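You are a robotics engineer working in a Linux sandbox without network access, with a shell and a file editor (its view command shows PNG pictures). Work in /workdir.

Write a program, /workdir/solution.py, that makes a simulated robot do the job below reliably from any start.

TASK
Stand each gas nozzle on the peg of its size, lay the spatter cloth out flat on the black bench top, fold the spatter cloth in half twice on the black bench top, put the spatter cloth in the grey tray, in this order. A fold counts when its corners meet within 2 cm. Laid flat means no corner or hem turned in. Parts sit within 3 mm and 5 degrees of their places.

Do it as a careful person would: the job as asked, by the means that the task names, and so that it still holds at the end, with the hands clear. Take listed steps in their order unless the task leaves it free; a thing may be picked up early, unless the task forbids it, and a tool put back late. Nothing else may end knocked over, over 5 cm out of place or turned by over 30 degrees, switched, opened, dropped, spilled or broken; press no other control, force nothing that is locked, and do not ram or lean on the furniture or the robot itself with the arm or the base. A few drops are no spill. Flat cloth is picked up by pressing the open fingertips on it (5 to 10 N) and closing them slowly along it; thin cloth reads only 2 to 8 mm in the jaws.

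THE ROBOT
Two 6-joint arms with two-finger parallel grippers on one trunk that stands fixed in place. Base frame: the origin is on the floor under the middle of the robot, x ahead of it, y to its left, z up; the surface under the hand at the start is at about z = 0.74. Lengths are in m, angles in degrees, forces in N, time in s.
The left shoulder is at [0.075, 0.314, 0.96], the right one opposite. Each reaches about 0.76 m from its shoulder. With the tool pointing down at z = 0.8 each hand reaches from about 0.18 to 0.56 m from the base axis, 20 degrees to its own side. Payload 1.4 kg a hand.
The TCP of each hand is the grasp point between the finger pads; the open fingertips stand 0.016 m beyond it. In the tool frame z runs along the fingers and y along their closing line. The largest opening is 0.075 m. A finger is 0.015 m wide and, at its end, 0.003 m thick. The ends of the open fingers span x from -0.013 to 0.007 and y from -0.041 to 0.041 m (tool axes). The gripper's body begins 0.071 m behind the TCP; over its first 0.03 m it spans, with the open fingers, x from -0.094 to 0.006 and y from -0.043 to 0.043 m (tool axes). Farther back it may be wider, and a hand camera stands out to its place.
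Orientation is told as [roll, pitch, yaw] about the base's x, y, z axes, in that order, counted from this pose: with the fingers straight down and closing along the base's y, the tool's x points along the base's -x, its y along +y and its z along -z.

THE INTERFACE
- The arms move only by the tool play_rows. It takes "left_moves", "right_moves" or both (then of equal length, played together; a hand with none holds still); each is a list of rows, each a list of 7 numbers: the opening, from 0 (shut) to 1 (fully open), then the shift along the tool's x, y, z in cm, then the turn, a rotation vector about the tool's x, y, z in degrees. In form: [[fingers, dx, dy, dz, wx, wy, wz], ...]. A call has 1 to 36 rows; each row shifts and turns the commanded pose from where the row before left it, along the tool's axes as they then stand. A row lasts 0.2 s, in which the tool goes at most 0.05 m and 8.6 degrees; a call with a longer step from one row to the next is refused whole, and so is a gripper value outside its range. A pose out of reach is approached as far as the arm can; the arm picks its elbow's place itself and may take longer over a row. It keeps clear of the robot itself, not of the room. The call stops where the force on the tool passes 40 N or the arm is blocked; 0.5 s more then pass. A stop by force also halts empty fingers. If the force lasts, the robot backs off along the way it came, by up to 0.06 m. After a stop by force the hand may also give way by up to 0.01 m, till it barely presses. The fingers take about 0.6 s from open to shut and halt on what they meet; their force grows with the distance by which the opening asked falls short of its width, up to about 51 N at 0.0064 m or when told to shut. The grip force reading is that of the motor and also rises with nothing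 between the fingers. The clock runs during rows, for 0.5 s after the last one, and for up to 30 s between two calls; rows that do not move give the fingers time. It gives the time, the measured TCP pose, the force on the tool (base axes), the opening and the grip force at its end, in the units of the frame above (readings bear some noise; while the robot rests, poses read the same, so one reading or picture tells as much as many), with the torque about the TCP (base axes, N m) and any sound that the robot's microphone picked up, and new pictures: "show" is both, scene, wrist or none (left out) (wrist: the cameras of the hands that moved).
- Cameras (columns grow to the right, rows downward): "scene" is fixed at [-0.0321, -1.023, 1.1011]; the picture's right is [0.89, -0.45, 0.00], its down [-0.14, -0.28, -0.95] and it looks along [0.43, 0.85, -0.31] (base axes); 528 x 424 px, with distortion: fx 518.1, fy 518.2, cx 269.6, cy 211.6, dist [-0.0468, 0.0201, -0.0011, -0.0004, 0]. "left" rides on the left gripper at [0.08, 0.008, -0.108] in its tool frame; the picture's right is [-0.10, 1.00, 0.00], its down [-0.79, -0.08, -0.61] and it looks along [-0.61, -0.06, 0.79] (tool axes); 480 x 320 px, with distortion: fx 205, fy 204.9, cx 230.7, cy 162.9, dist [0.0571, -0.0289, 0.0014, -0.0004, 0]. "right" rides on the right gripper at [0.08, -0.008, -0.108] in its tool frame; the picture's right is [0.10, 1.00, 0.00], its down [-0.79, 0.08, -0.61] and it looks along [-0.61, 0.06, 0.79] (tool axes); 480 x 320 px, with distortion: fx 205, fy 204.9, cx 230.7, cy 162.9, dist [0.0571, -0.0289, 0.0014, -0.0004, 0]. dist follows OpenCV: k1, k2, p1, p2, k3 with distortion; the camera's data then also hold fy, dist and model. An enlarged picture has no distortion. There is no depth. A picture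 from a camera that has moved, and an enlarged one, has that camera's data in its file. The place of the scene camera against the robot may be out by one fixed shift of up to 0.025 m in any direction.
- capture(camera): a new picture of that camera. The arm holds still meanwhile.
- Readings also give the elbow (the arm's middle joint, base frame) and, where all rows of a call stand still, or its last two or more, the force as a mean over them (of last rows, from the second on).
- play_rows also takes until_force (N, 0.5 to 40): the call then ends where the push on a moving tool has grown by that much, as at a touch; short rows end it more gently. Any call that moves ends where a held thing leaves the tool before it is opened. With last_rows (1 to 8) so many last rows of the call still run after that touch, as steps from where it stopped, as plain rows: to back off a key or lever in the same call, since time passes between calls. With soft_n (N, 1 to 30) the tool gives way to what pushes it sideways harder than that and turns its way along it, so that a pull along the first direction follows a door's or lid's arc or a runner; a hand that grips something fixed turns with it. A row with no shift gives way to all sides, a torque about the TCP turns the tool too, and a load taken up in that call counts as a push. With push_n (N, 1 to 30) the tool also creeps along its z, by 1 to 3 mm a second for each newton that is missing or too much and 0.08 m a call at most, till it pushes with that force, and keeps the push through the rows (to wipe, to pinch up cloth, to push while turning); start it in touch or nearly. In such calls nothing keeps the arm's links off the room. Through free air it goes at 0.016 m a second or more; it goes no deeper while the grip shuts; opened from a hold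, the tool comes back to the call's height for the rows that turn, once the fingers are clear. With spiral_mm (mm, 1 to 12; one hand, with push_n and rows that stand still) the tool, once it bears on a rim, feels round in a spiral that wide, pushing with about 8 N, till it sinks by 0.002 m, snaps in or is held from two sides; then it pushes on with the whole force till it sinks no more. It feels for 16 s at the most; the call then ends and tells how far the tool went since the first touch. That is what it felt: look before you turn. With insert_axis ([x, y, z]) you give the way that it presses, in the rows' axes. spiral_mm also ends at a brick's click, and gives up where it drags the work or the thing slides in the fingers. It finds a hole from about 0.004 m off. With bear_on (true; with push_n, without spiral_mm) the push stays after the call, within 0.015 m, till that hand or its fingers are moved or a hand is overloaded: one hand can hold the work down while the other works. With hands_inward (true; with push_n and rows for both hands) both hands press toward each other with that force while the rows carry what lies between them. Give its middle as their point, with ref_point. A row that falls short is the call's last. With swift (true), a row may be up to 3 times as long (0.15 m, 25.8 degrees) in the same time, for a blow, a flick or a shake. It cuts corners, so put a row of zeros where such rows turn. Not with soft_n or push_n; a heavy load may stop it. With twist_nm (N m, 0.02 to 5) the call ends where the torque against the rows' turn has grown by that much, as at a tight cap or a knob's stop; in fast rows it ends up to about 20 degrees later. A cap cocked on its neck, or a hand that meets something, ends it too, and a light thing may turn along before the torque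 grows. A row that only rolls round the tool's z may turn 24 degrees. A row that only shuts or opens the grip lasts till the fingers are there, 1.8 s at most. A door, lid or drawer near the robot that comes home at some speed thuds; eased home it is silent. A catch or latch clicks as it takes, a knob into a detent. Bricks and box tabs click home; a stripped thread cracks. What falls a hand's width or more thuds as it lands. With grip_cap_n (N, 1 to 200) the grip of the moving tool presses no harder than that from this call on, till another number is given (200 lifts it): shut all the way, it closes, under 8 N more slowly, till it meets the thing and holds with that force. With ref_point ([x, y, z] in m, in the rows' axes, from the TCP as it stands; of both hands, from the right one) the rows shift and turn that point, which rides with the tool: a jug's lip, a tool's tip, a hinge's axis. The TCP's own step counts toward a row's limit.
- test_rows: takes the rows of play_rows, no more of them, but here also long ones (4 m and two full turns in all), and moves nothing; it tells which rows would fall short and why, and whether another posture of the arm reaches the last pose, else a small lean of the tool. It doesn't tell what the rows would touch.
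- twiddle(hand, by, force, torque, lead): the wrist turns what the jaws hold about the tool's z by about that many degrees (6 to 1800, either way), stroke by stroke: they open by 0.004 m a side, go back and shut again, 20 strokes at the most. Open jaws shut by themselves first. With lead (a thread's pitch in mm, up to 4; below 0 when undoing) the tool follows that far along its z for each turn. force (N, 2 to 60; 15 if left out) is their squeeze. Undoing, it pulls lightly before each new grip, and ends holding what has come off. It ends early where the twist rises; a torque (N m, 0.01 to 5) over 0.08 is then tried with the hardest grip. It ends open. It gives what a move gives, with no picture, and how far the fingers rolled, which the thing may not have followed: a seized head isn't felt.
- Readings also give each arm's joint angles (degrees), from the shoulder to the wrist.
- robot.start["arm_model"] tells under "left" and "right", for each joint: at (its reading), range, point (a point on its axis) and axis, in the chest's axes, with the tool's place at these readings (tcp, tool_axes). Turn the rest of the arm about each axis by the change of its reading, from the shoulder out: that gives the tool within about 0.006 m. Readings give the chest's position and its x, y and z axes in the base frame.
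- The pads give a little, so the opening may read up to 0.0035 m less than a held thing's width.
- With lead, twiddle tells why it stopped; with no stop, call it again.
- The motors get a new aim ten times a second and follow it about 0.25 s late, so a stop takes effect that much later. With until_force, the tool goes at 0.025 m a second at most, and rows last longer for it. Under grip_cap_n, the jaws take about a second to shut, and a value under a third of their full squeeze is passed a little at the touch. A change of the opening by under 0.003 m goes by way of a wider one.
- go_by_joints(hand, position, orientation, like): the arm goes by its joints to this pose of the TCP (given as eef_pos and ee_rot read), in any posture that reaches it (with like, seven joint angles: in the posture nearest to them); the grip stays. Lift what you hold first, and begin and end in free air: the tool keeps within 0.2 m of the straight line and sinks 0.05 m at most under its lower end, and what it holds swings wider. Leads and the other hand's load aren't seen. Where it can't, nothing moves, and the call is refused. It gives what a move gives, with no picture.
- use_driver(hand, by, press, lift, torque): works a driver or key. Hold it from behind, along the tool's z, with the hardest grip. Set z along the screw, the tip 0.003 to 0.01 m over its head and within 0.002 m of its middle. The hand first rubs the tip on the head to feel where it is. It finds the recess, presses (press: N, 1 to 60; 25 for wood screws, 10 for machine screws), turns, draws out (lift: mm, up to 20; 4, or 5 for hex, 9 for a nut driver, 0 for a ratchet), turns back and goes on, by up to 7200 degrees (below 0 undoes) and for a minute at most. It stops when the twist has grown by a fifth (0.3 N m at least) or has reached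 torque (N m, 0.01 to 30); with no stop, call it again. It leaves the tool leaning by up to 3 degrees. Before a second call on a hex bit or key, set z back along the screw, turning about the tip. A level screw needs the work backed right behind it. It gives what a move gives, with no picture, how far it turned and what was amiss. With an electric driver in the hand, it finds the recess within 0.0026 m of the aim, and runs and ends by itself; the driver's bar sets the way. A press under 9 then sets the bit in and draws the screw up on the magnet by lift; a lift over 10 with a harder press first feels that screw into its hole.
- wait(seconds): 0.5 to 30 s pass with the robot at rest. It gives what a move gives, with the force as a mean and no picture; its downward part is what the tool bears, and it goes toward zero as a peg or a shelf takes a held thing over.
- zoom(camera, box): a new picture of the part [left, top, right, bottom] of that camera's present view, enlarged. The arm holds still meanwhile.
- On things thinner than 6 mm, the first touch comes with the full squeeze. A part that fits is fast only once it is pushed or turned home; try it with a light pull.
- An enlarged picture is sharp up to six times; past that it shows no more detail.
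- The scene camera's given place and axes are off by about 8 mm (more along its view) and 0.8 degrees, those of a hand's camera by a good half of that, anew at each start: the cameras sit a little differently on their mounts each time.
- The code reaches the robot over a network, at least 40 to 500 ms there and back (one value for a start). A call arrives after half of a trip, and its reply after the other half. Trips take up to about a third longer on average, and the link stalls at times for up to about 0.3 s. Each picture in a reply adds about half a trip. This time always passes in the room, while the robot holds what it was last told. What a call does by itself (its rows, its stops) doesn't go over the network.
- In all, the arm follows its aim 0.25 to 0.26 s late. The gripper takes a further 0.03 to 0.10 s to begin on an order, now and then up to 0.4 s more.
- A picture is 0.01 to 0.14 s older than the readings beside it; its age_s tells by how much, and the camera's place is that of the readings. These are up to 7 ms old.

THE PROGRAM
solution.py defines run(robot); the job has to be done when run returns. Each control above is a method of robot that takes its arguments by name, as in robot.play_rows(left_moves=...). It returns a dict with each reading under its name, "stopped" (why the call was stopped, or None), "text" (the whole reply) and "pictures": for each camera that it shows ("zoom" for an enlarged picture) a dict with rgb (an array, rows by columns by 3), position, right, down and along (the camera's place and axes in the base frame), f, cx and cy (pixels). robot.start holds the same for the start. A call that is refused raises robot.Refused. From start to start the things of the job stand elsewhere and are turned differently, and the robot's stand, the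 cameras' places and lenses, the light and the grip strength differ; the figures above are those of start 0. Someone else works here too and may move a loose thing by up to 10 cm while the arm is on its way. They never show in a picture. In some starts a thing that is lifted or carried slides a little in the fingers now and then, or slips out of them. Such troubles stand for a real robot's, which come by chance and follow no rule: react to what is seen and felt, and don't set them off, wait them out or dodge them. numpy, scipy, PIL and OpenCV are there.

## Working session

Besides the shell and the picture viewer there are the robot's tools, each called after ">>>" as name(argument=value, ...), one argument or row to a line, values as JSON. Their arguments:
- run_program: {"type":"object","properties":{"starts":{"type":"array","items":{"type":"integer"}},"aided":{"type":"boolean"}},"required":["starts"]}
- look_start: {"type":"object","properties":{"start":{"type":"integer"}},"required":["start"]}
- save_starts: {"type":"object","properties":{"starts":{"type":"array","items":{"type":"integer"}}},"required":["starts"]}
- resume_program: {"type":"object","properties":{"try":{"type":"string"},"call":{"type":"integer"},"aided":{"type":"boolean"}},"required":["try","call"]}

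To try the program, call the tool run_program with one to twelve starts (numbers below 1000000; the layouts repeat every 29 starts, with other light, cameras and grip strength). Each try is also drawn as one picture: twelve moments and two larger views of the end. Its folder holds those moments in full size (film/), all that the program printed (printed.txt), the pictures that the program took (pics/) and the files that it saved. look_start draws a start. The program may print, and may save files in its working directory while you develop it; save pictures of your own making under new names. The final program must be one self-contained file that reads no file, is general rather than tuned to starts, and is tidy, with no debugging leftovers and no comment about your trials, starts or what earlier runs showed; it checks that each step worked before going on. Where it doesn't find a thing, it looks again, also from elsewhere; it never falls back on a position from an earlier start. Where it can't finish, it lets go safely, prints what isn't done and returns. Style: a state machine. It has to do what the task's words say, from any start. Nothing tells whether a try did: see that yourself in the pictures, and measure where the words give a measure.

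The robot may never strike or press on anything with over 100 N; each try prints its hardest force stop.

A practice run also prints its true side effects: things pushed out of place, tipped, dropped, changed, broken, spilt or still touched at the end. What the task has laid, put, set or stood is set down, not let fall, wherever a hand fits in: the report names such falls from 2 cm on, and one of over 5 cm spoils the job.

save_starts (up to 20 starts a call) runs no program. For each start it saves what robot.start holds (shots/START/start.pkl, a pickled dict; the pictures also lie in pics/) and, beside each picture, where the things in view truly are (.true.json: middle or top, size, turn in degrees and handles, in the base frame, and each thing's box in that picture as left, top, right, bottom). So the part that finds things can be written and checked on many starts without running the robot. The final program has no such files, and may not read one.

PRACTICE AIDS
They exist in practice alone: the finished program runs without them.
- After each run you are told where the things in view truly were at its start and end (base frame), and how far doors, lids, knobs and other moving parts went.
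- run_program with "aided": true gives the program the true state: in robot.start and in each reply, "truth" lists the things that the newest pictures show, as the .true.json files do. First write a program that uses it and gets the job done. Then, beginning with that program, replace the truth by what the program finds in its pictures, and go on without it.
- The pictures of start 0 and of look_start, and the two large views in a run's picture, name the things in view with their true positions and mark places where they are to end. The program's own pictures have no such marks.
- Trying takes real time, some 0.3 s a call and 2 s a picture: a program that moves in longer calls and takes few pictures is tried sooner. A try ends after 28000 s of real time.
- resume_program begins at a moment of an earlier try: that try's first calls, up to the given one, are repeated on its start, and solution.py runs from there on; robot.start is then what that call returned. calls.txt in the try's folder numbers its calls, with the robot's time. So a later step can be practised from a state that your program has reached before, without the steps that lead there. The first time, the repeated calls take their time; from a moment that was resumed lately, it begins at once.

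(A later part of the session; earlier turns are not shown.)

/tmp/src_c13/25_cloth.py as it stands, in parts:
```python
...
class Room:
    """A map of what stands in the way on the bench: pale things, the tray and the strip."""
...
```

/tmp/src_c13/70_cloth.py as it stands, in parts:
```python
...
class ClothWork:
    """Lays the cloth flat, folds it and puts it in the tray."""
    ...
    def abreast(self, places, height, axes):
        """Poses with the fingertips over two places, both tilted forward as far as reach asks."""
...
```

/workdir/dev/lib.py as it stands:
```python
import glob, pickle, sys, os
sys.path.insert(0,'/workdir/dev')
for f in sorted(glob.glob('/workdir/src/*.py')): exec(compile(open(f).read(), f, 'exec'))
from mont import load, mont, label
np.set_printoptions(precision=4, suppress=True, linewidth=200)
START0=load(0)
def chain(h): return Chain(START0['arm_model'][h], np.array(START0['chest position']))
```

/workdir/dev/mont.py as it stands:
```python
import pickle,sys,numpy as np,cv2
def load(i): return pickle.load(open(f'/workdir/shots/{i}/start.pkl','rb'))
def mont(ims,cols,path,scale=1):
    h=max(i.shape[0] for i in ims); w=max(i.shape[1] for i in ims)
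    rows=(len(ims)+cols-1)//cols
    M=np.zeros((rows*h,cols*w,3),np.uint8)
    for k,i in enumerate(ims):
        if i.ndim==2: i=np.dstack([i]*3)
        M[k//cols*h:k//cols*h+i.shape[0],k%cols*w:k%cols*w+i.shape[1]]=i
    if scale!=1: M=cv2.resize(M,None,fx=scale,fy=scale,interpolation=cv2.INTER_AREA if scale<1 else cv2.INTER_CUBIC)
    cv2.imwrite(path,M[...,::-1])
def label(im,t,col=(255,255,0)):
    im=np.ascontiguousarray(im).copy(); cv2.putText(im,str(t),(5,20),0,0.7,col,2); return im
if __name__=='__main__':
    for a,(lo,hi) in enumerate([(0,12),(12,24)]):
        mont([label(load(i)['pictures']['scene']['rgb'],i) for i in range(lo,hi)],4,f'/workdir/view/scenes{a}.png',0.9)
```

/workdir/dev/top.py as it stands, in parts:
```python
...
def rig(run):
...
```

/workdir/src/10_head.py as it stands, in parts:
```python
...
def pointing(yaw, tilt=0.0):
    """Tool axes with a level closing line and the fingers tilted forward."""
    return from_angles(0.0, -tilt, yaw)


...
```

```bash
cd /workdir; cat src/30_arm.py; cat dev/yj.py dev/y21.py dev/y.sh dev/hook.py
```

```text
# ---------------------------------------------------------------- arms

class Chain:
    """The kinematics of one arm."""

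    def __init__(self, model, chest):
        self.moving = [k for k, axis in enumerate(model['axis']) if length(axis) > 0.5]
        self.rest = np.radians(model['at'])[self.moving]
        self.low, self.high = np.radians(model['range'])[self.moving].T
        self.points = np.array(model['point'])[self.moving] + chest
        self.axes = np.array([unit(model['axis'][k]) for k in self.moving])
        self.tcp = np.array(model['tcp']) + chest
        self.tool = Rotation.from_matrix(np.array(model['tool_axes']).T).as_matrix()
        self.shoulder = self.points[0]

    def forward(self, joints):
        R, t, axes, points = np.eye(3), np.zeros(3), [], []
        for axis, point, angle in zip(self.axes, self.points, joints - self.rest):
            axes.append(R @ axis)
            points.append(R @ point + t)
            step = turn(axis * angle)
            R, t = R @ step, t + R @ (point - step @ point)
        p = R @ self.tcp + t
        return p, R @ self.tool, np.vstack([np.cross(axes, p - np.array(points)).T, np.array(axes).T])

    def solve(self, p, R):
        """Joint angles for this pose and whether they reach it."""
        azimuth = heading(p - self.shoulder)
        swing = np.radians([azimuth, azimuth - heading(np.cross(R[:, 1], UP))])
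        joints = np.radians([0.0, 30.0, 90.0, 50.0, 90.0, 0.0])
        joints[0] = swing[0] * self.axes[0, 2]
        joints[5] = swing[1] * self.axes[0, 2]
        previous = np.inf
        for count in range(25):
            now, axes, jacobian = self.forward(joints)
            error = np.r_[p - now, 0.2 * cv2.Rodrigues(R @ axes.T)[0].ravel()]
            if length(error) < 5e-4 or (count > 5 and length(error) > 0.97 * previous):
                break
            previous = length(error)
            jacobian[3:] *= 0.2
            step = np.linalg.solve(jacobian.T @ jacobian + 2e-5 * np.eye(6), jacobian.T @ error)
            joints = np.clip(joints + step * min(1.0, 0.5 / np.abs(step).max()), self.low, self.high)
        return joints, length(error) < 5e-4


def tips_at(place, height, R):
    """The TCP pose that puts the fingertips this high over a place on the bench."""
    return at(place, BENCH + height) - R[:, 2] * TIP, R


def clear_of_stand(eye, place):
    """Whether the robot's stand leaves the view of this place on the bench free."""
    share = (STAND[1] - BENCH) / max(eye[2] - BENCH, 0.01)
    return place[0] + (eye[0] - place[0]) * share > STAND[0]


def rolling_axis(R):
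    """The level axis about which a turn raises one fingertip against the other."""
    return unit(np.cross(R[:, 1], UP))


def row_count(shift, swing, step):
    return int(max(1, np.ceil(length(shift) / step), np.ceil(np.degrees(length(swing)) / 7.5)))


class Arm:
    """One arm with its camera. Poses are the true ones, as far as they are known."""

    SIGMA = np.r_[[0.02] * 6, [0.004] * 3, [0.025] * 3, [0.001] * 3, [0.012] * 3]
    STIFFNESS = np.array([80.0, 80.0, 80.0, 10.0, 10.0, 10.0])  # of the joints, N m per radian

    def __init__(self, link, name):
        start = link.robot.start
        self.link, self.name = link, name
        self.side = 1 if name == 'left' else -1
        self.chain = Chain(link.model[name], np.array(start['chest position']))
        self.grip = min(1.0, self.width / FULL_OPENING)
        self.offsets = np.zeros(len(self.SIGMA))  # of the joints, in base axes, in tool axes
        self.shift = np.zeros(3)  # of the fingers against the camera
        self.roll = 0.0  # at which both fingertips last bore alike
        p, R = self.reading()
        self.lens = View(link.picture(name))
        self.mount_p, self.mount_R = R.T @ (self.lens.p - p), R.T @ self.lens.R

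    def value(self, key):
        return self.link.reading[f'{self.name}_{key}']

    @property
    def width(self):
        return self.value('gripper_width')

    def reading(self):
        return np.array(self.value('eef_pos')), from_angles(*self.value('ee_rot'))

    def joints(self):
        return np.radians(self.value('joint angles'))[self.chain.moving]

    def error_basis(self, joints):
        _, R, jacobian = self.chain.forward(joints)
        return np.hstack([jacobian, np.eye(6), np.kron(np.eye(2), R)])

    def pose(self):
        p, R = self.reading()
        error = self.error_basis(self.joints()) @ self.offsets
        return p + error[:3], turn(error[3:]) @ R

    def as_read(self, p, R):
        error = self.error_basis(self.chain.solve(p, R)[0]) @ self.offsets
        return p - error[:3], turn(-error[3:]) @ R

    def reaches(self, p, R):
        """Whether the pose lies in reach with some room to every limit."""
        chain = self.chain
        joints, solved = chain.solve(np.asarray(p, float), R)
        if solved:
            joints, solved = chain.solve(*self.as_read(p, R))
        room = np.minimum(joints - chain.low, chain.high - joints).min()
        return solved and room > np.radians(4) and joints[2] > np.radians(36)

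    def tips(self):
        p, R = self.pose()
        return p + R[:, 2] * TIP

    def camera(self):
        p, R = self.pose()
        return p + R @ (self.mount_p - self.shift)

    def bodies(self):
        """Convex pieces that cover the gripper and its camera."""
        p, R = self.pose()
        wrist = np.array(list(itertools.product((-0.1, 0.11), (-0.06, 0.06), (-0.06, -0.2))))
        return [body @ R.T + p for body in gripper_bodies(self.width) + [wrist]]

    def yielding(self, force):
        """The change of the command that makes the tool press down where it stands."""
        jacobian = self.chain.forward(self.joints())[2]
        return -force * (jacobian / self.STIFFNESS) @ jacobian[2]

    def tip_moment(self):
        """The torque that tells which fingertip bears more."""
        R = self.pose()[1]
        moment = np.array(self.value('moment')) - np.cross(R[:, 2] * TIP, self.value('ft_force'))
        return float(moment @ rolling_axis(R))

    def rows(self, path, step=0.04, counts=None):
        """Rows through the poses (p, R, grip) of a path; counts fixes the rows of each leg."""
        rows, (p, R) = [], self.reading()
        for leg, (goal_p, goal_R, grip) in enumerate(path):
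            goal_p, goal_R = self.as_read(np.asarray(goal_p, float), goal_R)
            swing = turn_vector(R.T @ goal_R)
            number = counts[leg] if counts else row_count(goal_p - p, swing, step)
            for k in range(number):
                shift = (R @ turn(swing * k / number)).T @ (goal_p - p) * 100 / number
                rows.append([grip, *shift, *np.degrees(swing / number)])
            p, R = goal_p, goal_R
        return rows

    def play(self, rows, **options):
        return self.link.play({self: rows}, **options)

    def move(self, p, R=None, grip=None, step=0.04, within=0.012, tries=3):
        """Goes straight to a pose, and on until it is there; tells whether it got there."""
        R = self.pose()[1] if R is None else R
        grip = self.grip if grip is None else grip
        for _ in range(tries):
            self.play(self.rows([(p, R, grip)], step))
            now_p, now_R = self.pose()
            if length(now_p - p) < within and length(turn_vector(now_R.T @ R)) < 0.02 + 3 * within:
                return True
        return False

    def travel(self, p, R, grip=None, height=0.87):
        """Goes to a pose in free air, by way of a safe height."""
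        grip = self.grip if grip is None else grip
        now_p, now_R = self.pose()
        path = []
        if now_p[2] < height - 0.015:
            path.append((at(now_p, height), now_R, self.grip))
        if now_p[0] < 0.27 and abs(now_p[1]) < 0.3 and length((p - now_p)[:2]) > 0.1:
            path.append(([0.29, now_p[1], max(height, now_p[2])], now_R, self.grip))
        start_yaw, end_yaw = (heading(np.cross(axes[:, 1], UP)) for axes in (now_R, R))
        if abs(start_yaw - end_yaw) > 120:
            middle = at((now_p + p) / 2, max(height, (now_p[2] + p[2]) / 2))
            path.append((middle, pointing((start_yaw + end_yaw) / 2, 10), grip))
        if p[2] < height - 0.015:
            path.append((at(p, height), R, grip))
        self.play(self.rows(path + [(p, R, grip)], 0.045))
        return length(self.pose()[0] - p) < 0.012 or self.move(p, R, grip, tries=2)

    def set_grip(self, opening, **options):
        return self.play([[opening / FULL_OPENING, 0, 0, 0, 0, 0, 0]], **options)

    def park(self):
        place = at(self.chain.shoulder + [0.17, 0.18 * self.side, 0], 0.96)
        if length(self.pose()[0] - place) > 0.03:
            self.travel(place, pointing(25 * self.side), 1.0, height=0.9)

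    def leaning(self, p, R, lean):
        """The axes R leant away from the shoulder, which lengthens the reach."""
        outward = unit(at(p - self.chain.shoulder, 0))
        return turn(np.cross(outward, UP) * np.radians(lean)) @ R

    def eased(self, p, R):
        """The pose leant about its fingertips as little as the reach asks."""
        tips = p + R[:, 2] * TIP
        for lean in range(0, 61, 3):
            axes = self.leaning(tips, R, lean)
            if self.reaches(tips - axes[:, 2] * TIP, axes):
                return tips - axes[:, 2] * TIP, axes
        return p, R

    def viewpoint(self, target, distance, yaw, lowest=0.86):
        """A pose in reach from which the camera sees the target above the fingers."""
        sight = self.mount_p + self.mount_R @ unit([0.0, -0.42, 1.0]) * distance
        options = [(lean, off) for lean in (0, 8, 16, 24, 32, 40, 48, -10)
                   for off in (0, 15, -15, 30, -30, 50, -50)]
        for lean, off in sorted(options, key=lambda o: abs(o[0]) + 0.6 * abs(o[1])):
            R = self.leaning(target, pointing(yaw + off), lean)
            p = target - R @ sight
            p = at(p, max(p[2], lowest))
            if self.reaches(p, R):
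                return p, R
        return None

    def look_at(self, target, distance, yaw):
        pose = self.viewpoint(target, distance, yaw)
        if pose is None:
            return None
        self.travel(*pose, grip=1.0)
        return self.look()

    def tilt_for(self, place, height, yaw, least=0):
        """The least forward tilt with which the fingertips reach this high over the place."""
        for tilt in range(least, 81, 5):
            if self.reaches(*tips_at(place, height, pointing(yaw, tilt))):
                return tilt
        raise Trouble(f'the {self.name} hand does not reach the cloth')

    def tilted(self, place, yaw, least=0):
        """The least tilted axes with a level closing line for work at a place on the bench."""
        return pointing(yaw, max(self.tilt_for(place, height, yaw, least) for height in (0.0, 0.08)))

    def stretched(self, place, height, R):
        """The pose with the fingertips over the place, leant as far as the reach asks."""
        for lean in range(0, 81, 4):
            pose = tips_at(place, height, self.leaning(at(place, 0), R, lean))
            if self.reaches(*pose):
                return pose
        raise Trouble(f'the {self.name} hand does not reach far enough')

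    def reach_out(self, p, yaw, grip=1.0):
        self.travel(*self.stretched(p, p[2] - BENCH - TIP, pointing(yaw)), grip=grip)

    def look_from(self, p, yaw, grip=1.0):
        self.reach_out(p, yaw, grip)
        return self.look()

    def look(self, around=None, margin=0.0):
        """A picture, enlarged to the given points if there are any."""
        box = None
        if around is not None:
            lens = copy.copy(self.lens)
            lens.p, lens.R = self.camera(), self.pose()[1] @ self.mount_R
            pixels = np.clip(lens.pixels(around), 0, lens.size)
            pad = 2 * margin * lens.f / max(0.08, lens.local(around)[:, 2].mean())
            size = lens.size * np.clip(((np.ptp(pixels, axis=0) + pad) / lens.size).max(), 0.2, 0.9)
            corner = np.clip((pixels.min(0) + pixels.max(0) - size) / 2, 0, lens.size - size)
            box = [int(value) for value in (*corner, *(corner + size))]
        view = View(self.link.picture(self.name, box))
        view.read_R = view.R @ self.mount_R.T
        view.read_p = view.p - view.read_R @ self.mount_p
        view.arm, view.basis, view.opening = self, self.error_basis(self.joints()), self.width
        return self.placed(view)

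    def placed(self, view):
        """The view with its camera where it is now believed to have been."""
        error = view.basis @ self.offsets
        view.tool_p, view.tool_R = view.read_p + error[:3], turn(error[3:]) @ view.read_R
        view.p = view.tool_p + view.tool_R @ (self.mount_p - self.shift)
        view.R = view.tool_R @ self.mount_R
        view.hidden = np.zeros_like(view.hidden)
        for body in gripper_bodies(view.opening):
            view.hide(body @ view.tool_R.T + view.tool_p)
        return view

    def find_fingers(self, views):
        """Measures how the camera sits on its mount from views with the fingers open."""
        light = np.mean([view.light for view in views], axis=0)
        shift, share = finger_shift(views[0], light, self.mount_R.T, -self.mount_R.T @ self.mount_p,
                                    views[0].opening)
        if share > 0.6:
            self.shift = shift
        return share > 0.6


class Link:
    """The calls to the robot and its latest readings."""

    def __init__(self, robot):
        self.robot, self.reading = robot, robot.start
        self.model = robot.start['arm_model']

    def picture(self, camera, box=None):
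        if box is None:
            return self.robot.capture(camera=camera)['pictures'][camera]
        return self.robot.zoom(camera=camera, box=box)['pictures']['zoom']

    def play(self, moves, **options):
        """Plays the rows of one or both arms; tells why they were stopped, if they were."""
        for first in range(0, len(next(iter(moves.values()))), 36):
            part = {arm: [[float(value) for value in row] for row in rows[first:first + 36]]
                    for arm, rows in moves.items()}
            self.reading = self.robot.play_rows(
                **{f'{arm.name}_moves': rows for arm, rows in part.items()}, **options)
            for arm, rows in part.items():
                arm.grip = rows[-1][0]
            if self.reading['stopped']:
                return self.reading['stopped']
        return None

    def wait(self, seconds):
        self.reading = self.robot.wait(seconds=seconds)


class Calibration:
    """Estimates the strip's place and both arms' offsets from all views of the strip."""

    LOOSENESS = np.diag(np.r_[[0.0012] * 3, [0.004] * 3] ** 2)

    def __init__(self, arms, strip):
        self.arms, self.first, self.strip = arms, strip, strip
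        self.equations = []

    def add(self, view, fit):
        self.add_all([(view, fit)])

    def add_all(self, sightings):
        """Takes in fits of the strip to views that their arms have just placed."""
        self.equations += [self.equation(view, fit) for view, fit in sightings]
        sigma = np.r_[Arm.SIGMA, Arm.SIGMA, 0.05, 0.05, 0.2]
        matrix = np.diag(sigma ** -2) + sum(a.T @ w @ a for a, w, _ in self.equations)
        state = np.linalg.solve(matrix, sum(a.T @ w @ b for a, w, b in self.equations))
        for arm, offsets in zip(self.arms, state[:-3].reshape(2, -1)):
            arm.offsets = offsets
        self.strip = Strip(*(self.first.pose + state[-3:]))

    def equation(self, view, fit):
        arm, count = view.arm, len(Arm.SIGMA)
        to_tool = lever(view.tool_p - view.p)
        from_tool = np.linalg.inv(to_tool)
        information = from_tool.T @ fit.information @ from_tool
        information = np.linalg.solve(np.eye(6) + information @ self.LOOSENESS, information)
        sliding = lever(view.tool_p - self.strip.p)[:, [0, 1, 5]]
        row = np.zeros((6, 2 * count + 3))
        row[:, count * self.arms.index(arm):][:, :count] = view.basis
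        row[:, -3:] = -sliding
        seen = (to_tool @ fit.x + view.basis @ arm.offsets
                - sliding @ (self.strip.pose - self.first.pose))
        return row, information, seen
# the Job with true states logged
def cs(v): return str(v).replace(', ', ',')
def K(tag=''): return y.cloth(tag, log)
def short(k): return cs(mm(np.array([length((k[i] - k[i-3])[:2]) for i in range(4)]) - [LONG, SHORT] * 2))
def rel(k, way):
    k = k.copy(); k[:, :2] = k[:, :2] @ np.array([way, across(way)]).T; return k
def g1(k): return cs(mm(k[0, :2] - k[3, :2])) + cs(mm(k[1, :2] - k[2, :2]))
def g2(k):
    k = rel(k, direction(middle_and_yaw(J.corners)[1] + getattr(J, 'off', 0))); o = k[1] * [1, 1, 0] + [0, 0, .74]
    return f'M{max(mm([length(a-b) for a in k for b in k]))} ' + ''.join(cs(mm(k[i] - o)) for i in (0, 3, 2))
PW = []
def setup(y):
    global J, both
    old = both
    def both(*a): (log if ' pinch' in str(a[0]) else old)(*a)
    wrap(Hands, 'pinch', lambda h, r, *a, **k: PW.append('/'.join(str(m1(arm.width)) for arm in h.arms)))
    def say(t):
        both(f'#{y.spy.n}', t, *PW); PW.clear()
    def seen(c): return cs(mm(side_lengths(c))) + f'b{max(mm([q.blunt for q in c]))}'
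    def flat(j, r):
        k = K('flat')
        if y.spy.n > 40: say(f'L{short(k)} s{seen(j.corners)} x{cs(mm(k[:2, 0] - j.cloth.near))}{mm(k[2:, 0].mean() - j.cloth.near)}')
    wrap(Job, 'check_flat', flat)
    def half(j, r):
        k = K('half'); log('  seen', seen(j.corners))
        if r != j.fold_second: say(f'f1 {g1(k)} imb{cs(mm(j.cloth.note))} s{seen(j.corners)} {r.__name__[:6]}')
    wrap(Job, 'check_halved', half)
    wrap(Job, 'fold_second', lambda j, r: say(f'f2 y{round(middle_and_yaw(j.corners)[1])} ' + g2(K('f2'))))
    def slid(h, r, *a, **k):
        if h.arms == (y.L,): y.L.look([at(J.corners[3].p, BENCH)], .05); say(' w ' + g2(K('wiped')))
    wrap(Hands, 'slide', slid)
    def held(w, *a): y.L.look(); K('held')
    wrap(ClothWork, 'comb_out', before=held); wrap(ClothWork, 'shed', before=held)
    def quart(j, r):
        k = K('q'); log('  seen', seen(j.corners))
        if r != j.turn_to_tray: say(f'q {g2(k)} s{seen(j.corners)} {r.__name__[:6]}')
    wrap(Job, 'check_quartered', quart)
    def tray(j, r):
        k = K('tray'); t = j.cloth.room.tray; say(f'tray {g2(k)} out{mm(np.abs((k[:, :2] - t.p) @ np.array([t.way, across(t.way)]).T).max())} seen{mm(j.cloth.note)}')
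    wrap(Job, 'check_tray', tray)
    J = Job(y.spy); y.L, y.R, y.link = J.left, J.right, J.left.link
    wrap(Job, 'free_hands', before=lambda j: log(f'#{y.spy.n} FREE', traceback.format_exc()))
    y.calibrate(); J.nozzles = NozzleWork(y.L, y.strip, y.room)
    return J
exec(open('/workdir/dev/yj.py').read())
STARTS = [1,2,3,5,6,10,14,16,17,21,24,28]
def go(y):
    i = STARTS.index(y.k); J = setup(y)
    if i % 2: ClothWork.COMB = None
    if i // 2 % 2: ClothWork.END = EdgePinch(0.042, 0.031, 0.002, 0.0009)
    both('shed' if i % 2 else 'comb', ClothWork.END.bite)
    J.done = 1; J.rules[J.lay_flat] = (6, J.check_flat); J.rules[J.unfold] = (1, J.check_flat); J.rules[J.wipe] = (2, J.check_quartered)
    J.run(J.find_tray)
#!/bin/bash
# y.sh experiment.py : lib + hook + ylib + experiment
cd /workdir; python - <<P > /tmp/model.py
import pickle; print('MODEL =',repr(pickle.load(open('shots/0/start.pkl','rb'))['arm_model']))
P
cat src/[1-9]*.py dev/hook.py /tmp/model.py dev/ylib.py $1 > solution.py; python -m py_compile solution.py


# ================================================================ dev hook
import pickle, time, sys, traceback, os
np.set_printoptions(precision=4, suppress=True, linewidth=200)
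LOG = open('log.txt', 'w', buffering=1)
T0 = time.time()
MODEL = None
def log(*a): print(*a, file=LOG)
def both(*a): log(*a); print(*a, flush=True)
class Spy:
    def __init__(s, robot):
        s.robot, s.Refused = robot, robot.Refused
        s.start = dict(robot.start); s.n = 0; s.pics = []; s.last = s.start
        s.truth = {}; s.note(s.start)
        if 'arm_model' not in s.start:
            s.start['arm_model'] = MODEL
    def note(s, r):
        for t in r.get('truth') or []:
            s.truth[t['name'] + (' floor' if t['name'] == 'grey tray' and 'top' in t else '')] = t
    def thing(s, n):
        for k, t in s.truth.items():
            if k.startswith(n): return t
    def __getattr__(s, name):
        f = getattr(s.robot, name)
        def call(**kw):
            r = f(**kw); s.n += 1; s.note(r)
            if 'time_s' in r: s.last = r
            opt = {k: (len(v) if k.endswith('moves') else v) for k, v in kw.items()}
            txt = ''
            if name in ('play_rows', 'wait', 'go_by_joints'):
                for h in ('left', 'right'):
                    if h + '_moves' in kw or name == 'wait' or kw.get('hand') == h:
                        txt += f" | {h[0]} {r[h+'_eef_pos']} {r[h+'_ee_rot']} F{r[h+'_ft_force']} w{r[h+'_gripper_width']} {r[h+'_finger_force']}"
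                x = {k: v for k, v in r.items() if not k.startswith(('left_', 'right_', 'chest', 'time_s', 'text', 'truth', 'pictures')) and v and 'joints allow' not in k}
                if x: txt += f' {x}'
            log(f"#{s.n} t={s.last.get('time_s')} {name} {opt}{txt}")
            for cam, p in (r.get('pictures') or {}).items():
                s.pics.append(dict(p, n=s.n, cam=kw.get('camera', cam), box=kw.get('box'), truth=r.get('truth'),
                                   state={k: v for k, v in s.last.items() if k not in ('pictures', 'text', 'arm_model', 'truth')}))
            return r
        return call
    def save(s):
        pickle.dump(s.pics, open('log.pkl', 'wb'))
def draw_strip(view, strip, name):
    im = cv2.resize(view.rgb, None, fx=2, fy=2, interpolation=cv2.INTER_CUBIC)
    for body in [PLATE_BODY] + PEG_HEADS:
        pts, _ = outline(view, body, view.R.T @ strip.R, view.R.T @ (strip.p - view.p), 4)
        if len(pts):
            for u in view.pixels(pts @ strip.R.T + strip.p): cv2.circle(im, tuple(int(a) for a in np.clip(u * 2 + .5, -9, 9999)), 1, (255, 0, 255), -1)
    im[cv2.resize(view.hidden, None, fx=2, fy=2) > 0] //= 2
    cv2.imwrite(name, im[..., ::-1])
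```

```bash
cd /workdir; cat dev/ylib.py dev/lytest.py dev/y4.py; cat dev/top.py; cat dev/pk.py; ls runs | tail -30
```

```text
import glob, re
def mm(v): return (np.array(v, float) * 1000).round().astype(int).tolist()
def m1(v): return (np.array(v, float) * 1000).round(1).tolist()
def wrap(cls, name, after=None, before=None):
    f = getattr(cls, name)
    def g(self, *a, **k):
        if before: before(self, *a, **k)
        r = f(self, *a, **k)
        if after: after(self, r, *a, **k)
        return r
    g.__name__ = name; setattr(cls, name, g)
class Y:
    def __init__(s, robot):
        s.spy = Spy(robot)
        s.k = int(re.findall(r'start(\d+)', os.getcwd())[-1])
    def calibrate(s):
        old = sorted(glob.glob(f'/workdir/runs/*_start{s.k}/cal.pkl'))
        if old:
            s.L.offsets, s.L.shift, s.R.offsets, s.R.shift, pose = pickle.load(open(old[-1], 'rb')); s.strip = Strip(*pose)
        else:
            v = Survey(s.L, s.R); v.make(); s.strip = v.strip
            pickle.dump((s.L.offsets, s.L.shift, s.R.offsets, s.R.shift, s.strip.pose), open('cal.pkl', 'wb'))
        s.room = Room(s.strip)
    def cloth(s, tag='', say=both):
        s.link.picture('scene'); c = s.spy.thing('spatter'); k = np.array(c['own_corners'])
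        d = lambda i, j: mm(k[i, :2] - k[j, :2])
        if tag.startswith('f1'): t = f'gaps {d(0,3)} {d(1,2)}'
        elif tag.startswith('f2'): t = f'max {max(mm([length(a-b) for a in k for b in k]))} 0-1 {d(0,1)} 3-2 {d(3,2)} 0-3 {d(0,3)} 1-2 {d(1,2)}'
        else: t = f'sides {mm([length(k[i] - k[i-3]) for i in range(4)])} c0 {mm(k[0]-[0,0,.74])}'
        say(f'#{s.spy.n}', tag, t, c['lies_open'], mm(c['top_z'] - .74)); log('   corners', mm(k))
        return k
def run(robot):
    global y
    y = Y(robot)
    try: go(y)
    except Trouble as t: both(f'#{y.spy.n} TROUBLE', t); log(traceback.format_exc())
    except Exception: both(traceback.format_exc()[-900:])
    y.spy.save(); both('real', round(time.time() - T0))
def pinch_note(h, r, goals, *a, **k):
    both(f'#{y.spy.n} pinch', [(arm.name[0], m1(arm.width)) for arm in h.arms])
    log('   tips off', [mm(arm.tips() - at(g[0], BENCH)) for arm, g in zip(h.arms, goals)])
wrap(Hands, 'pinch', pinch_note)
import sys,time; __name__='x'; exec(open('/workdir/dev/top.py').read())
NAMES = dict(zip('ten thirteen sixteen nineteen twenty-two twenty-five'.split(),SIZES))
for run in sys.argv[1:]:
    P,view,arms,strip=rig(run); st=[]
    for p in P:
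        if p['cam']=='left' and p['state']['left_finger_force']<3 and p['truth'] and p['box'] is not None:
            v=view(p)
            for t in p['truth']:
                if 'gas nozzle' in t['name'] and t['foot_top_z'][0]<.75:
                    c=np.array(t['centre']); u=v.pixels(c)[0]; size=NAMES[t['name'].split()[0]]
                    if not (v.shows(c)[0] and np.all(np.abs(u-v.size/2)<v.size*.2)): continue
                    sp=[q for q in brown_spots(v) if length((q-c)[:2])<.025]
                    if not sp: print('no spot',p['n'],size); continue
                    t0=time.time(); a=standing_nozzle(v,sp[0],FLOOR); b=lying_nozzle(v,sp[0],FLOOR)
                    if t['tilt']>10 or a.size!=size or b.worth>.7*a.worth or not a.fits:
                        print(run,p['n'],size,'tilt',t['tilt'],'| st',a.size,round(a.worth),round(a.share,2),'| ly',b.size,round(b.worth),round(b.share,2),b.axis.round(2),((b.centre-c)*1000).round(),t.get('yaw'),round(time.time()-t0,1))
                    else: st.append((a.share,b.worth/a.worth))
    print(run,len(st),np.min(st,0).round(2) if st else '',np.max(st,0).round(2) if st else '')
SEED = 0
def creep(arm, v):
    R = arm.reading()[1]; arm.play([[0.0, *(R.T @ np.array(v) * 100), 0, 0, 0]])
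NAMES = dict(zip(SIZES, 'ten thirteen sixteen nineteen twenty-two twenty-five'.split()))
def true_off(N, size):
    y.L.look(); T = y.spy.pics[-1]['truth']
    t = [t for t in T if t['name'].startswith(NAMES[size] + ' millimetre gas')]
    if not t: return None
    t = t[0]; c = np.array(t.get('centre', t.get('middle')))
    return m1(c - N.strip.seat(size) - UP * nozzle_height(size) / 2), t.get('tilt')
def insert(N, home, R, size, off):
    arm = y.L; top = home + UP * PEG_HEIGHT + off; n0 = y.spy.n
    E = lambda: top - arm.pose()[0]
    arm.move(top + UP * .01, R, step=.004, tries=1)
    for k in range(12):
        e = E(); dz = np.clip(e[2] + .0025, -.002, .001)
        if length(e[:2]) < .0007 and dz > -.001: break
        creep(arm, at(np.clip(.55 * e, -.002, .002), dz))
    log('   above', m1(-E()), true_off(N, size)); s = f'a{k}'
    z0, sent = arm.pose()[0][2], 0.0
    lag = lambda: arm.pose()[0][2] - z0 + sent
    for k in range(12):
        creep(arm, at(.5 * E(), -.0015)); sent += .0015
        if lag() > .004 or E()[2] > .006: break
    t = true_off(N, size); log('   touch', m1(-E()), t, m1(lag())); s += f' e{m1(-E())} T{t}'
    if E()[2] < .006:
        zc = arm.pose()[0][2]
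        pts = [np.zeros(2)] + [direction(a) * .0015 for a in range(0, 360, 60)] + [direction(a) * .003 for a in range(0, 360, 30)]
        for i, q in enumerate(pts):
            for _ in range(3):
                e = E()[:2] + q
                if length(e) < .0006 and _: break
                dz = -.001 if arm.value('ft_force')[2] < 3 else .0007 if arm.value('ft_force')[2] > 7 else 0
                creep(arm, at(np.clip(.7 * e, -.0015, .0015), dz))
                if arm.pose()[0][2] < zc - .003: break
            log('   pt', i, m1(q), m1(-E()), true_off(N, size) if size in (25, 13) else '')
            if arm.pose()[0][2] < zc - .003: break
        s += f' pt{i}'
    for k in range(8):
        z = arm.pose()[0][2]; creep(arm, [0, 0, -.003])
        if arm.value('ft_force')[2] > 8 and z - arm.pose()[0][2] < .001: break
    t = true_off(N, size); log('   end', m1(arm.pose()[0] - home), t)
    both(size, f't{round(np.degrees(np.arccos(-R[2,2])))}', s.replace(', ', ','), f'z{m1(arm.pose()[0] - home)[2]} Tz{t and t[0][2]} c{y.spy.n - n0}')
    return (arm.pose()[0] - home)[2] < .007
def put(N, size, R, foot, axis):
    arm = N.arm; home = N.strip.seat(size) - R @ foot
    arm.travel(home + UP * 0.065, R, height=0.84)
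    for k in range(2):
        N.holds(size)
        arm.move(home + UP * (PEG_HEIGHT + 0.018), R, step=0.012, within=0.004, tries=2); N.holds(size)
        home, R = N.aim(size, foot, axis)
        if insert(N, home, R, size, np.zeros(3)): break
    N.release(size)
def nozzles2(y):
    NozzleWork.put = put
    N = NozzleWork(y.L, y.strip, y.room); y.R.park(); N.search()
    for _ in range(7):
        if len(N.seated) == 6: break
        try:
            if not N.loose: N.search()
            if not N.loose: break
            N.move_one()
        except Trouble as t:
            both(f"#{y.spy.n}", 'TROUBLE', t); N.search()
    y.L.park()
def go(y):
    y.calibrate(); nozzles2(y)
# top.py out cols run=#n,n ... : rectified views with true corners
import sys; exec(open('/workdir/dev/lib.py').read())
import re
class Fake:
    def __init__(s, P): s.P = P; s.start = dict(START0, **P[0]['state']); s.start['arm_model'] = START0['arm_model']
def rig(run):
    P = pickle.load(open(f'/workdir/runs/{run}/log.pkl', 'rb')); k = int(run.split('start')[-1])
    cal = glob.glob(f'/workdir/runs/{run}/cal.pkl') or sorted(glob.glob(f'/workdir/runs/*_start{k}/cal.pkl'))
    cal = pickle.load(open(cal[-1], 'rb')); link = Link(Fake(P)); arms = {}
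    for h, off, sh in (('left', cal[0], cal[1]), ('right', cal[2], cal[3])):
        p = next(p for p in P if p['cam'] == h and p['box'] is None); link.reading = p['state']; link.picture = lambda *a, p=p: p
        arms[h] = Arm(link, h); arms[h].offsets, arms[h].shift = off, sh
    def view(p):
        link.reading = p['state']; link.picture = lambda *a: p
        return arms[p['cam']].look()
    return P, view, arms, Strip(*cal[4])
def truth(P, n):
    for p in sorted(P, key=lambda p: abs(p['n'] - n + .1)):
        for t in p['truth'] or []:
            if 'own_corners' in t: return np.array(t['own_corners'])
if __name__ == '__main__':
    ims = []
    for a in sys.argv[3:]:
        run, sel = a.split('='); P, view, _, _ = rig(run)
        for p in P:
            if p['n'] in map(int, sel[1:].split(',')) and p['cam'] != 'scene':
                v = view(p); K = truth(P, p['n']); y0 = round(K[1, 1] - .23, 2)
                g = Grid((.26, y0), (.68, y0 + .3), .001); im, seen = v.from_above(v.rgb, g, .745); im = im.copy(); im[~seen] //= 4
                for x in np.arange(.3, .68, .05): im[int(g.cell([[x, 0]])[0][0]), ::4] = 255
                for i, q in enumerate(K): cv2.circle(im, tuple(g.cell(q[None, :2])[0][::-1].round().astype(int).tolist()), 3, [(255,0,0),(0,255,0),(0,255,255),(255,0,255)][i], -1)
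                ims.append(label(np.ascontiguousarray(im[::-1, ::-1]), f"{run.split('start')[-1]} #{p['n']} {p['cam'][0]}"))
    mont(ims, int(sys.argv[2]), f'/workdir/view/{sys.argv[1]}.png', 1)
#!/usr/bin/env python3
# pk.py out cols scale run:idx,idx,... (indices into log.pkl pictures, negative ok; 'all' or a:b)
import sys,pickle,cv2,glob
sys.path.insert(0,'/workdir/dev')
from mont import mont,label
out,cols,sc=sys.argv[1],int(sys.argv[2]),float(sys.argv[3]); ims=[]
for a in sys.argv[4:]:
    run,sel=a.split('=')
    P=pickle.load(open(f'/workdir/runs/{run}/log.pkl','rb'))
    if ':' in sel: lo,hi=sel.split(':'); S=P[int(lo or 0):int(hi) if hi else None]
    elif sel[0]=='#': S=[p for p in P if p['n'] in map(int,sel[1:].split(','))]
    else: S=[P[int(i)] for i in sel.split(',')]
    for p in S:
        im=p['rgb']
        if im.shape[0]!=320: im=cv2.resize(im,(int(im.shape[1]*320/im.shape[0]),320),interpolation=cv2.INTER_AREA)
        ims.append(label(im.copy(),f"{run.split('start')[-1]} #{p['n']} {p['cam'][0]}"))
mont(ims,cols,f'/workdir/view/{out}.png',sc)
072_start24
073_start24
074_start24
075_start24
076_start1
076_start10
076_start14
076_start16
076_start17
076_start2
076_start20
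076_start24
076_start3
076_start5
076_start6
076_start9
077_start20
078_start24
079_start1
079_start10
079_start14
079_start16
079_start17
079_start2
079_start21
079_start24
079_start28
079_start3
079_start5
079_start6
```

```bash
cd /workdir; for d in runs/079_* ; do echo "== $d"; grep -v '^$' $d/printed.txt | cut -c1-170 | tail -14; done
```

```text
== runs/079_start1
comb 0.044
#74 L[-10,-2,-1,3] s[426,367,452,356]b10 x[-16,-7]339 2.2 2.2 2.2/2.2
#111 L[0,2,-3,4] s[439,369,451,359]b6 x[-29,-7]335 2.2/2.2
#135 f1 [-7,11][-6,10] imb[0,1] s[173,440,179,458]b9 turn_l 2.5/2.5
#194 f2 y-16 M17 [-2,4,9][15,5,8][9,7,3] 2.9/5.0
#213  w M17 [11,4,6][17,3,5][10,7,3]
#225  w M20 [13,3,7][19,1,6][11,7,3]
#247 q M19 [10,2,7][19,1,5][12,5,3] s[163,206,182,225]b43 put_in
#268 tray M23 [-5,3,10][16,-5,10][10,2,7] out126 seen121 11.5
real 1011
== runs/079_start10
shed 0.044
#44 L[-14,-5,-95,-40] s[416,357,380,358]b5 x[-41,-5]301 2.3 2.3
#83 L[0,0,-7,5] s[437,357,434,365]b10 x[-21,-13]336 2.3/2.3
#105 f1 [-5,11][1,10] imb[-2,8] s[178,436,177,451]b9 turn_l 2.3/2.3
#154 f2 y-15 M19 [-10,-3,8][1,8,10][8,1,3] 2.3/5.9
#173  w M14 [7,11,3][4,10,2][7,2,3]
#185  w M15 [11,10,3][4,9,2][8,1,3]
#208 q M10 [8,6,3][4,9,2][8,1,3] s[174,211,178,217]b12 put_in
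#227 tray M17 [-13,11,8][-10,11,7][3,3,7] out101 seen116 12.9
real 892
== runs/079_start14
comb 0.031
#46 L[-23,1,-1,-5] s[420,356,446,342]b7 x[-38,3]329 2.2 2.3
#84 L[-25,-42,-4,-4] s[410,337,446,347]b3 x[-9,-6]320 2.3/2.3
#107 L[-2,-126,-63,-109] s[416,266,441,269]b8 x[309,292]70 2.4/2.4
#139 L[0,-138,-48,-162] s[410,272,440,258]b8 x[254,238]47 2.4/2.2
#173 L[-38,-103,-11,-177] s[411,300,445,262]b8 x[67,76]281 2.3/0.0 1.9
#206 L[-29,-108,-18,-179] s[409,287,436,259]b11 x[44,20]239 2.5/4.7
Not done: lay the cloth flat; fold the cloth once; fold the cloth twice; put the cloth in the tray
real 919
== runs/079_start16
shed 0.031
#47 L[-20,-6,-1,0] s[411,353,446,350]b7 x[-46,-14]316 2.3 3.0
#76 L[-3,-34,-5,4] s[442,337,441,357]b5 x[-29,-26]307 2.6/2.6
#105 L[-2,-34,-4,4] s[441,337,438,356]b8 x[-30,-22]309 2.3/2.3
#135 L[0,-37,-3,5] s[442,332,442,358]b7 x[-28,-16]312 2.3/2.3
#169 L[-1,-34,-2,4] s[440,332,443,362]b5 x[-35,-24]305 2.3/2.3
#203 L[-1,-37,-3,4] s[440,331,444,361]b5 x[-37,-17]306 2.3/2.3
Not done: lay the cloth flat; fold the cloth once; fold the cloth twice; put the cloth in the tray
real 679
== runs/079_start17
comb 0.044
#42 L[-16,-4,-1,-10] s[424,359,451,343]b15 x[-37,3]324 2.0 2.3
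#82 L[0,-37,-5,4] s[445,337,444,352]b15 x[-18,-22]313 2.3/2.3
#139 L[-1,-36,-4,4] s[443,340,451,362]b5 x[-24,-26]309 0.0/1.9 2.3
fold_first: the cloth is not held at its middle
#166 L[-15,-64,0,-69] s[424,291,448,285]b8 x[1,-6]281 2.6/2.6
#198 L[-6,-125,-45,-142] s[422,261,440,264]b9 x[270,305]72 2.4/0.0 2.4
#233 L[-2,-160,-42,-124] s[431,269,449,283]b5 x[259,241]43 2.4/2.4
#269 L[-2,-165,-50,-147] s[436,270,447,268]b4 x[243,242]50 2.3/2.1
Not done: lay the cloth flat; fold the cloth once; fold the cloth twice; put the cloth in the tray
real 949
== runs/079_start2
shed 0.044
#44 L[-22,-40,-7,0] s[425,330,442,351]b7 x[-42,-8]304 2.2 2.5
#80 L[-4,-2,-6,0] s[437,359,450,346]b11 x[-39,-18]320 2.5/2.2
#106 f1 [-9,8][-3,4] imb[-5,3] s[178,443,176,441]b14 turn_l 2.2/2.2
#155 f2 y-35 M19 [5,15,12][6,15,5][4,3,2] 3.9/5.0
#174  w M20 [8,15,11][9,17,4][7,4,2]
#186  w M22 [8,16,13][11,18,4][8,5,3]
#192 q M22 [7,17,13][10,19,4][8,5,3] s[201,191,187,183]b39 wipe
#210  w M24 [8,15,13][14,19,4][9,4,3]
#222  w M24 [7,15,14][14,20,4][10,4,3]
#228 q M24 [6,15,14][13,20,3][10,5,3] s[203,189,187,184]b33 wipe
Not done: fold the cloth twice; put the cloth in the tray
real 812
== runs/079_start21
shed 0.044
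lay_flat: a move was stopped: stopped in row 2 (left hand): the arm was blocked; the commanded pose is now the measured one
#42 L[-113,-106,-233,-36] s[336,298,340,299]b202 x[8,57]233 3.2 3.0
#71 L[-155,-155,-66,-73] s[465,230,468,259]b165 x[242,61]130 2.9/4.0
lay_flat: the hands do not get to their places
#81 L[-155,-155,-66,-73] s[462,225,466,258]b150 x[242,61]130
#106 L[-141,-186,-79,-99] s[453,220,456,266]b138 x[230,58]116 2.1/3.0
lay_flat: a corner of the cloth is not where it was
#117 L[-141,-186,-79,-99] s[450,269,450,269]b120 x[230,58]116
#138 L[-102,-201,-99,-99] s[373,290,404,287]b133 x[252,54]104 2.9/2.7
Not done: lay the cloth flat; fold the cloth once; fold the cloth twice; put the cloth in the tray
real 597
== runs/079_start24
comb 0.031
#50 L[-17,-1,-4,-2] s[421,353,445,348]b4 x[-42,0]326 2.0 2.4
#81 L[-1,3,-2,4] s[437,360,445,359]b6 x[-31,-19]328 1.9/2.4
#107 f1 [-6,10][-8,9] imb[0,0] s[176,437,174,458]b8 turn_l 2.6/2.6
#170 f2 y-13 M13 [-4,7,5][-4,12,3][7,8,3] 3.1/2.0
#190  w M17 [0,17,4][-2,15,3][8,8,3]
#202  w M18 [1,17,4][0,16,3][9,8,3]
#225 q M18 [-1,17,4][0,16,3][9,8,3] s[197,218,190,207]b11 put_in
#243 tray M18 [-7,17,8][-3,15,7][6,9,6] out101 seen122 11.9
real 894
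== runs/079_start28
shed 0.031
#54 L[-266,-122,-226,-10] s[248,255,291,289]b14 x[-31,12]274 2.6/0.0 4.9
lay_flat: the hands do not get to their places
#61 L[-266,-122,-226,-10] s[252,290,289,297]b19 x[-31,12]274
#94 L[-270,-119,-259,-66] s[342,304,308,249]b56 x[-61,36]231 2.1/5.2
lay_flat: a corner of the cloth is not where it was
#129 L[-330,-267,-270,-105] s[288,276,286,299]b113 x[97,201]271 2.1
lay_flat: the fingers get no hold on the cloth
#191 L[-326,-256,-264,-134] s[257,286,277,288]b82 x[103,213]273 1.6/0.0 0.0 0.0
lay_flat: the fingers get no hold on the cloth
#256 L[-327,-238,-263,-154] s[257,259,253,282]b78 x[102,212]276 4.7/0.0 0.0 0.0
Not done: lay the cloth flat; fold the cloth once; fold the cloth twice; put the cloth in the tray
real 1029
== runs/079_start3
comb 0.031
#67 L[0,1,-1,3] s[443,362,446,360]b8 x[-22,-6]338 2.2 2.4 2.2/2.2
fold_first: the cloth is not held at its middle
#96 L[-10,-83,1,-64] s[428,270,447,289]b7 x[-5,22]285 2.2/2.1
#130 L[-6,-121,-57,-90] s[412,271,436,284]b14 x[324,302]70 2.2/0.0 2.2
#158 L[0,-136,-57,-94] s[424,281,442,284]b15 x[273,255]31 3.4/2.2
#178 L[-37,-128,-14,-181] s[408,284,443,247]b7 x[72,69]265 2.4/2.4
#208 L[-21,-108,-3,-111] s[436,301,442,296]b10 x[27,32]269 2.1/2.2
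Not done: lay the cloth flat; fold the cloth once; fold the cloth twice; put the cloth in the tray
real 905
== runs/079_start5
shed 0.031
#46 L[-16,0,0,2] s[428,353,448,356]b3 x[-56,-7]318 2.7 2.7
#68 f1 [-5,4][-31,23] imb[-2,0] s[182,439,176,452]b9 turn_l 2.3/2.3
#118 f2 y-11 M45 [20,26,14][24,24,14][23,39,3] 2.7/2.3
#137  w M46 [28,15,11][29,10,9][32,33,1]
#149  w M51 [29,14,9][29,10,7][34,38,1]
#172 q M50 [29,15,9][30,8,7][35,36,1] s[185,216,173,215]b13 put_in
#192 tray M29 [-21,1,11][-16,-7,10][3,15,7] out98 seen129 6.8
real 639
== runs/079_start6
comb 0.044
#42 L[-16,-3,-3,1] s[422,344,442,351]b6 x[-40,-6]325 2.3 2.3
#75 L[-2,-28,-7,3] s[442,350,443,354]b5 x[-32,-13]315 2.6/2.6
#101 f1 [-6,8][-2,7] imb[-1,2] s[176,438,174,449]b10 turn_l 2.3/2.3
#161 f2 y-11 M154 [-123,-82,5][2,3,15][4,4,3] 2.3/6.6
#180  w M109 [-94,-6,27][13,8,10][6,4,3]
#192  w M17 [9,-2,15][13,7,10][6,4,3]
#214 q M16 [8,-1,13][12,6,10][6,4,3] s[200,215,186,212]b7 put_in
#235 tray M29 [-22,7,20][0,1,18][3,3,6] out109 seen139 3.3
real 801
```

```bash
cd /workdir; cat dev/lib.py | head -30; grep -n "FREE\|imb\|pinch" runs/079_start3/log.txt | head -20; cat > /tmp/reach.py <<'E'
import sys; __name__='x'; exec(open('/workdir/dev/top.py').read())
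P,view,arms,strip=rig('079_start1')
room=Room(strip); C=ClothWork(arms['left'],arms['right'],room)
for near in (.225,.2475,.2975):
  for mid in (-.13,-.06,0,.07,.15):
    out=[]
    for x,h in ((.12,.2),(.24,.37),(.36,.38),(.38,.38),(.40,.38),(.42,.38),(.37,.345),(.32,.31)):
        try:
            ps=C.abreast([(near+x,mid+s*.186) for s in (1,-1)],h,[pointing(0)]*2); out.append(round(np.degrees(np.arccos(-ps[0][1][2,2]))))
        except Trouble: out.append(None)
    print(near,mid,out)
E
python /tmp/reach.py
```

```text
import glob, pickle, sys, os
sys.path.insert(0,'/workdir/dev')
for f in sorted(glob.glob('/workdir/src/*.py')): exec(compile(open(f).read(), f, 'exec'))
from mont import load, mont, label
np.set_printoptions(precision=4, suppress=True, linewidth=200)
START0=load(0)
def chain(h): return Chain(START0['arm_model'][h], np.array(START0['chest position']))
21:#17 pinch [('l', 2.2)]
34:#28 pinch [('r', 2.4)]
58:#48 pinch [('l', 2.2), ('r', 2.2)]
97:#82 pinch [('l', 2.2), ('r', 2.1)]
102:#85 FREE Traceback (most recent call last):
143:#111 pinch [('l', 2.2), ('r', 0.0)]
155:#121 pinch [('r', 2.2)]
178:#139 pinch [('l', 3.4), ('r', 2.2)]
211:#167 pinch [('l', 2.4), ('r', 2.4)]
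238:#189 pinch [('l', 2.1), ('r', 2.2)]
262:#208 FREE NoneType: None
0.225 -0.13 [0, 45, 60, 65, 70, 70, 60, 45]
0.225 -0.06 [0, 35, 55, 60, 60, 65, 50, 40]
0.225 0 [0, 35, 55, 55, 60, 60, 50, 35]
0.225 0.07 [0, 40, 55, 60, 65, 65, 55, 40]
0.225 0.15 [0, 45, 65, 65, 70, 75, 60, 50]
0.2475 -0.13 [5, 45, 65, 70, 70, 75, 60, 50]
0.2475 -0.06 [0, 40, 60, 65, 65, 70, 55, 45]
0.2475 0 [0, 35, 55, 60, 65, 65, 55, 40]
0.2475 0.07 [0, 40, 60, 65, 65, 70, 55, 45]
0.2475 0.15 [5, 50, 70, 70, 75, 75, 65, 50]
0.2975 -0.13 [10, 55, 75, 75, 80, 85, 70, 55]
0.2975 -0.06 [5, 50, 70, 70, 75, 80, 65, 50]
0.2975 0 [0, 45, 65, 70, 70, 75, 60, 50]
0.2975 0.07 [5, 50, 70, 70, 75, 80, 65, 50]
0.2975 0.15 [10, 55, 75, 80, 85, 90, 75, 60]
```

```bash
cd /workdir; sed -n 88,112p runs/079_start3/log.txt | cut -c1-250; python dev/pk.py a 4 1 '079_start3=#66,67,70,71,84,85' '079_start1=#125,126,127,128,129'
```

```text
#74 t=142.0 play_rows {'left_moves': 1, 'right_moves': 1} | l [0.446, 0.2716, 0.7709] [0.3, 0.9, -87.8] F[-1.5, 0.6, 0.4] w0.0449 0.0 | r [0.4567, -0.125, 0.7695] [-1.0, -1.7, 93.3] F[0.7, 0.1, 0.5] w0.0445 0.1
#75 t=145.0 play_rows {'left_moves': 12, 'right_moves': 12} | l [0.4462, 0.2702, 0.7571] [0.3, 0.4, -87.7] F[-1.4, -0.1, 6.5] w0.0449 0.0 | r [0.4554, -0.1251, 0.7563] [-0.8, -1.4, 93.5] F[1.0, -0.4, 8.6] w0.0445 0.0
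#76 t=146.2 play_rows {'left_moves': 3, 'right_moves': 3} | l [0.4463, 0.2702, 0.7571] [0.7, 0.4, -87.7] F[1.2, 0.7, 9.0] w0.0449 0.1 | r [0.4555, -0.1253, 0.7562] [-0.5, -1.3, 93.5] F[0.1, -1.8, 8.3] w0.0445 0.1
#77 t=147.4 play_rows {'left_moves': 3, 'right_moves': 3} | l [0.4463, 0.2702, 0.7571] [0.7, 0.4, -87.7] F[1.0, 0.2, 7.6] w0.0449 0.6 | r [0.4557, -0.1258, 0.7557] [0.0, -1.1, 93.4] F[-0.6, -0.1, 7.9] w0.0445 0.1
#78 t=148.6 play_rows {'left_moves': 3, 'right_moves': 3} | l [0.4462, 0.2702, 0.7571] [0.7, 0.4, -87.7] F[0.7, 0.1, 8.4] w0.0449 0.6 | r [0.4557, -0.126, 0.7557] [0.1, -1.1, 93.5] F[-1.6, -0.5, 7.6] w0.0445 0.1
#79 t=149.8 play_rows {'left_moves': 3, 'right_moves': 3} | l [0.4463, 0.2702, 0.7571] [0.7, 0.4, -87.7] F[0.9, 0.0, 8.5] w0.0449 0.1 | r [0.456, -0.1261, 0.7555] [0.8, -0.8, 93.5] F[-0.7, -0.3, 6.8] w0.0445 0.0
#80 t=150.9 play_rows {'left_moves': 3, 'right_moves': 3} | l [0.4461, 0.2701, 0.7571] [0.6, 0.4, -87.8] F[-0.6, 0.4, 6.6] w0.0449 0.5 | r [0.456, -0.1261, 0.7555] [0.8, -0.8, 93.5] F[0.4, -1.0, 7.6] w0.0445 0.2
#81 t=166.0 play_rows {'left_moves': 12, 'right_moves': 12} | l [0.4463, 0.2702, 0.757] [0.5, 0.4, -87.7] F[1.2, -0.3, 7.9] w0.0022 52.0 | r [0.4558, -0.1253, 0.7557] [1.4, -0.8, 93.5] F[-0.9, 0.5, 8.6] w0.0021 52.1
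#82 t=167.2 play_rows {'left_moves': 3, 'right_moves': 3} | l [0.4475, 0.2716, 0.7584] [0.7, 0.7, -87.6] F[-0.2, 0.4, 1.2] w0.0022 51.9 | r [0.4565, -0.1262, 0.7577] [1.2, -0.7, 93.5] F[1.2, 0.7, 1.2] w0.0021 51.7
#82 pinch [('l', 2.2), ('r', 2.1)]
   tips off [[0, 0, -1], [-1, -1, 0]]
#83 t=168.4 play_rows {'left_moves': 3, 'right_moves': 3} | l [0.4428, 0.2721, 0.7923] [-0.4, 0.9, -87.7] F[-1.3, -0.3, -0.7] w0.0022 51.5 | r [0.4537, -0.1259, 0.7869] [1.4, -1.6, 93.3] F[-0.2, 0.6, -0.8] w0.0021 51.7
#84 t=168.4 capture {'camera': 'left'}
#85 t=168.4 capture {'camera': 'right'}
#85 FREE Traceback (most recent call last):
  File "solution.py", line 2157, in run
    state = state()
  File "solution.py", line 2215, in fold_first
    self.cloth.fold_first(self.corners)
    ~~~~~~~~~~~~~~~~~~~~~^^^^^^^^^^^^^^
  File "solution.py", line 1871, in fold_first
    places = self.take_middles(corners)
  File "solution.py", line 1863, in take_middles
    raise Trouble('the cloth is not held at its middle')
<run_path>.Trouble: the cloth is not held at its middle
```

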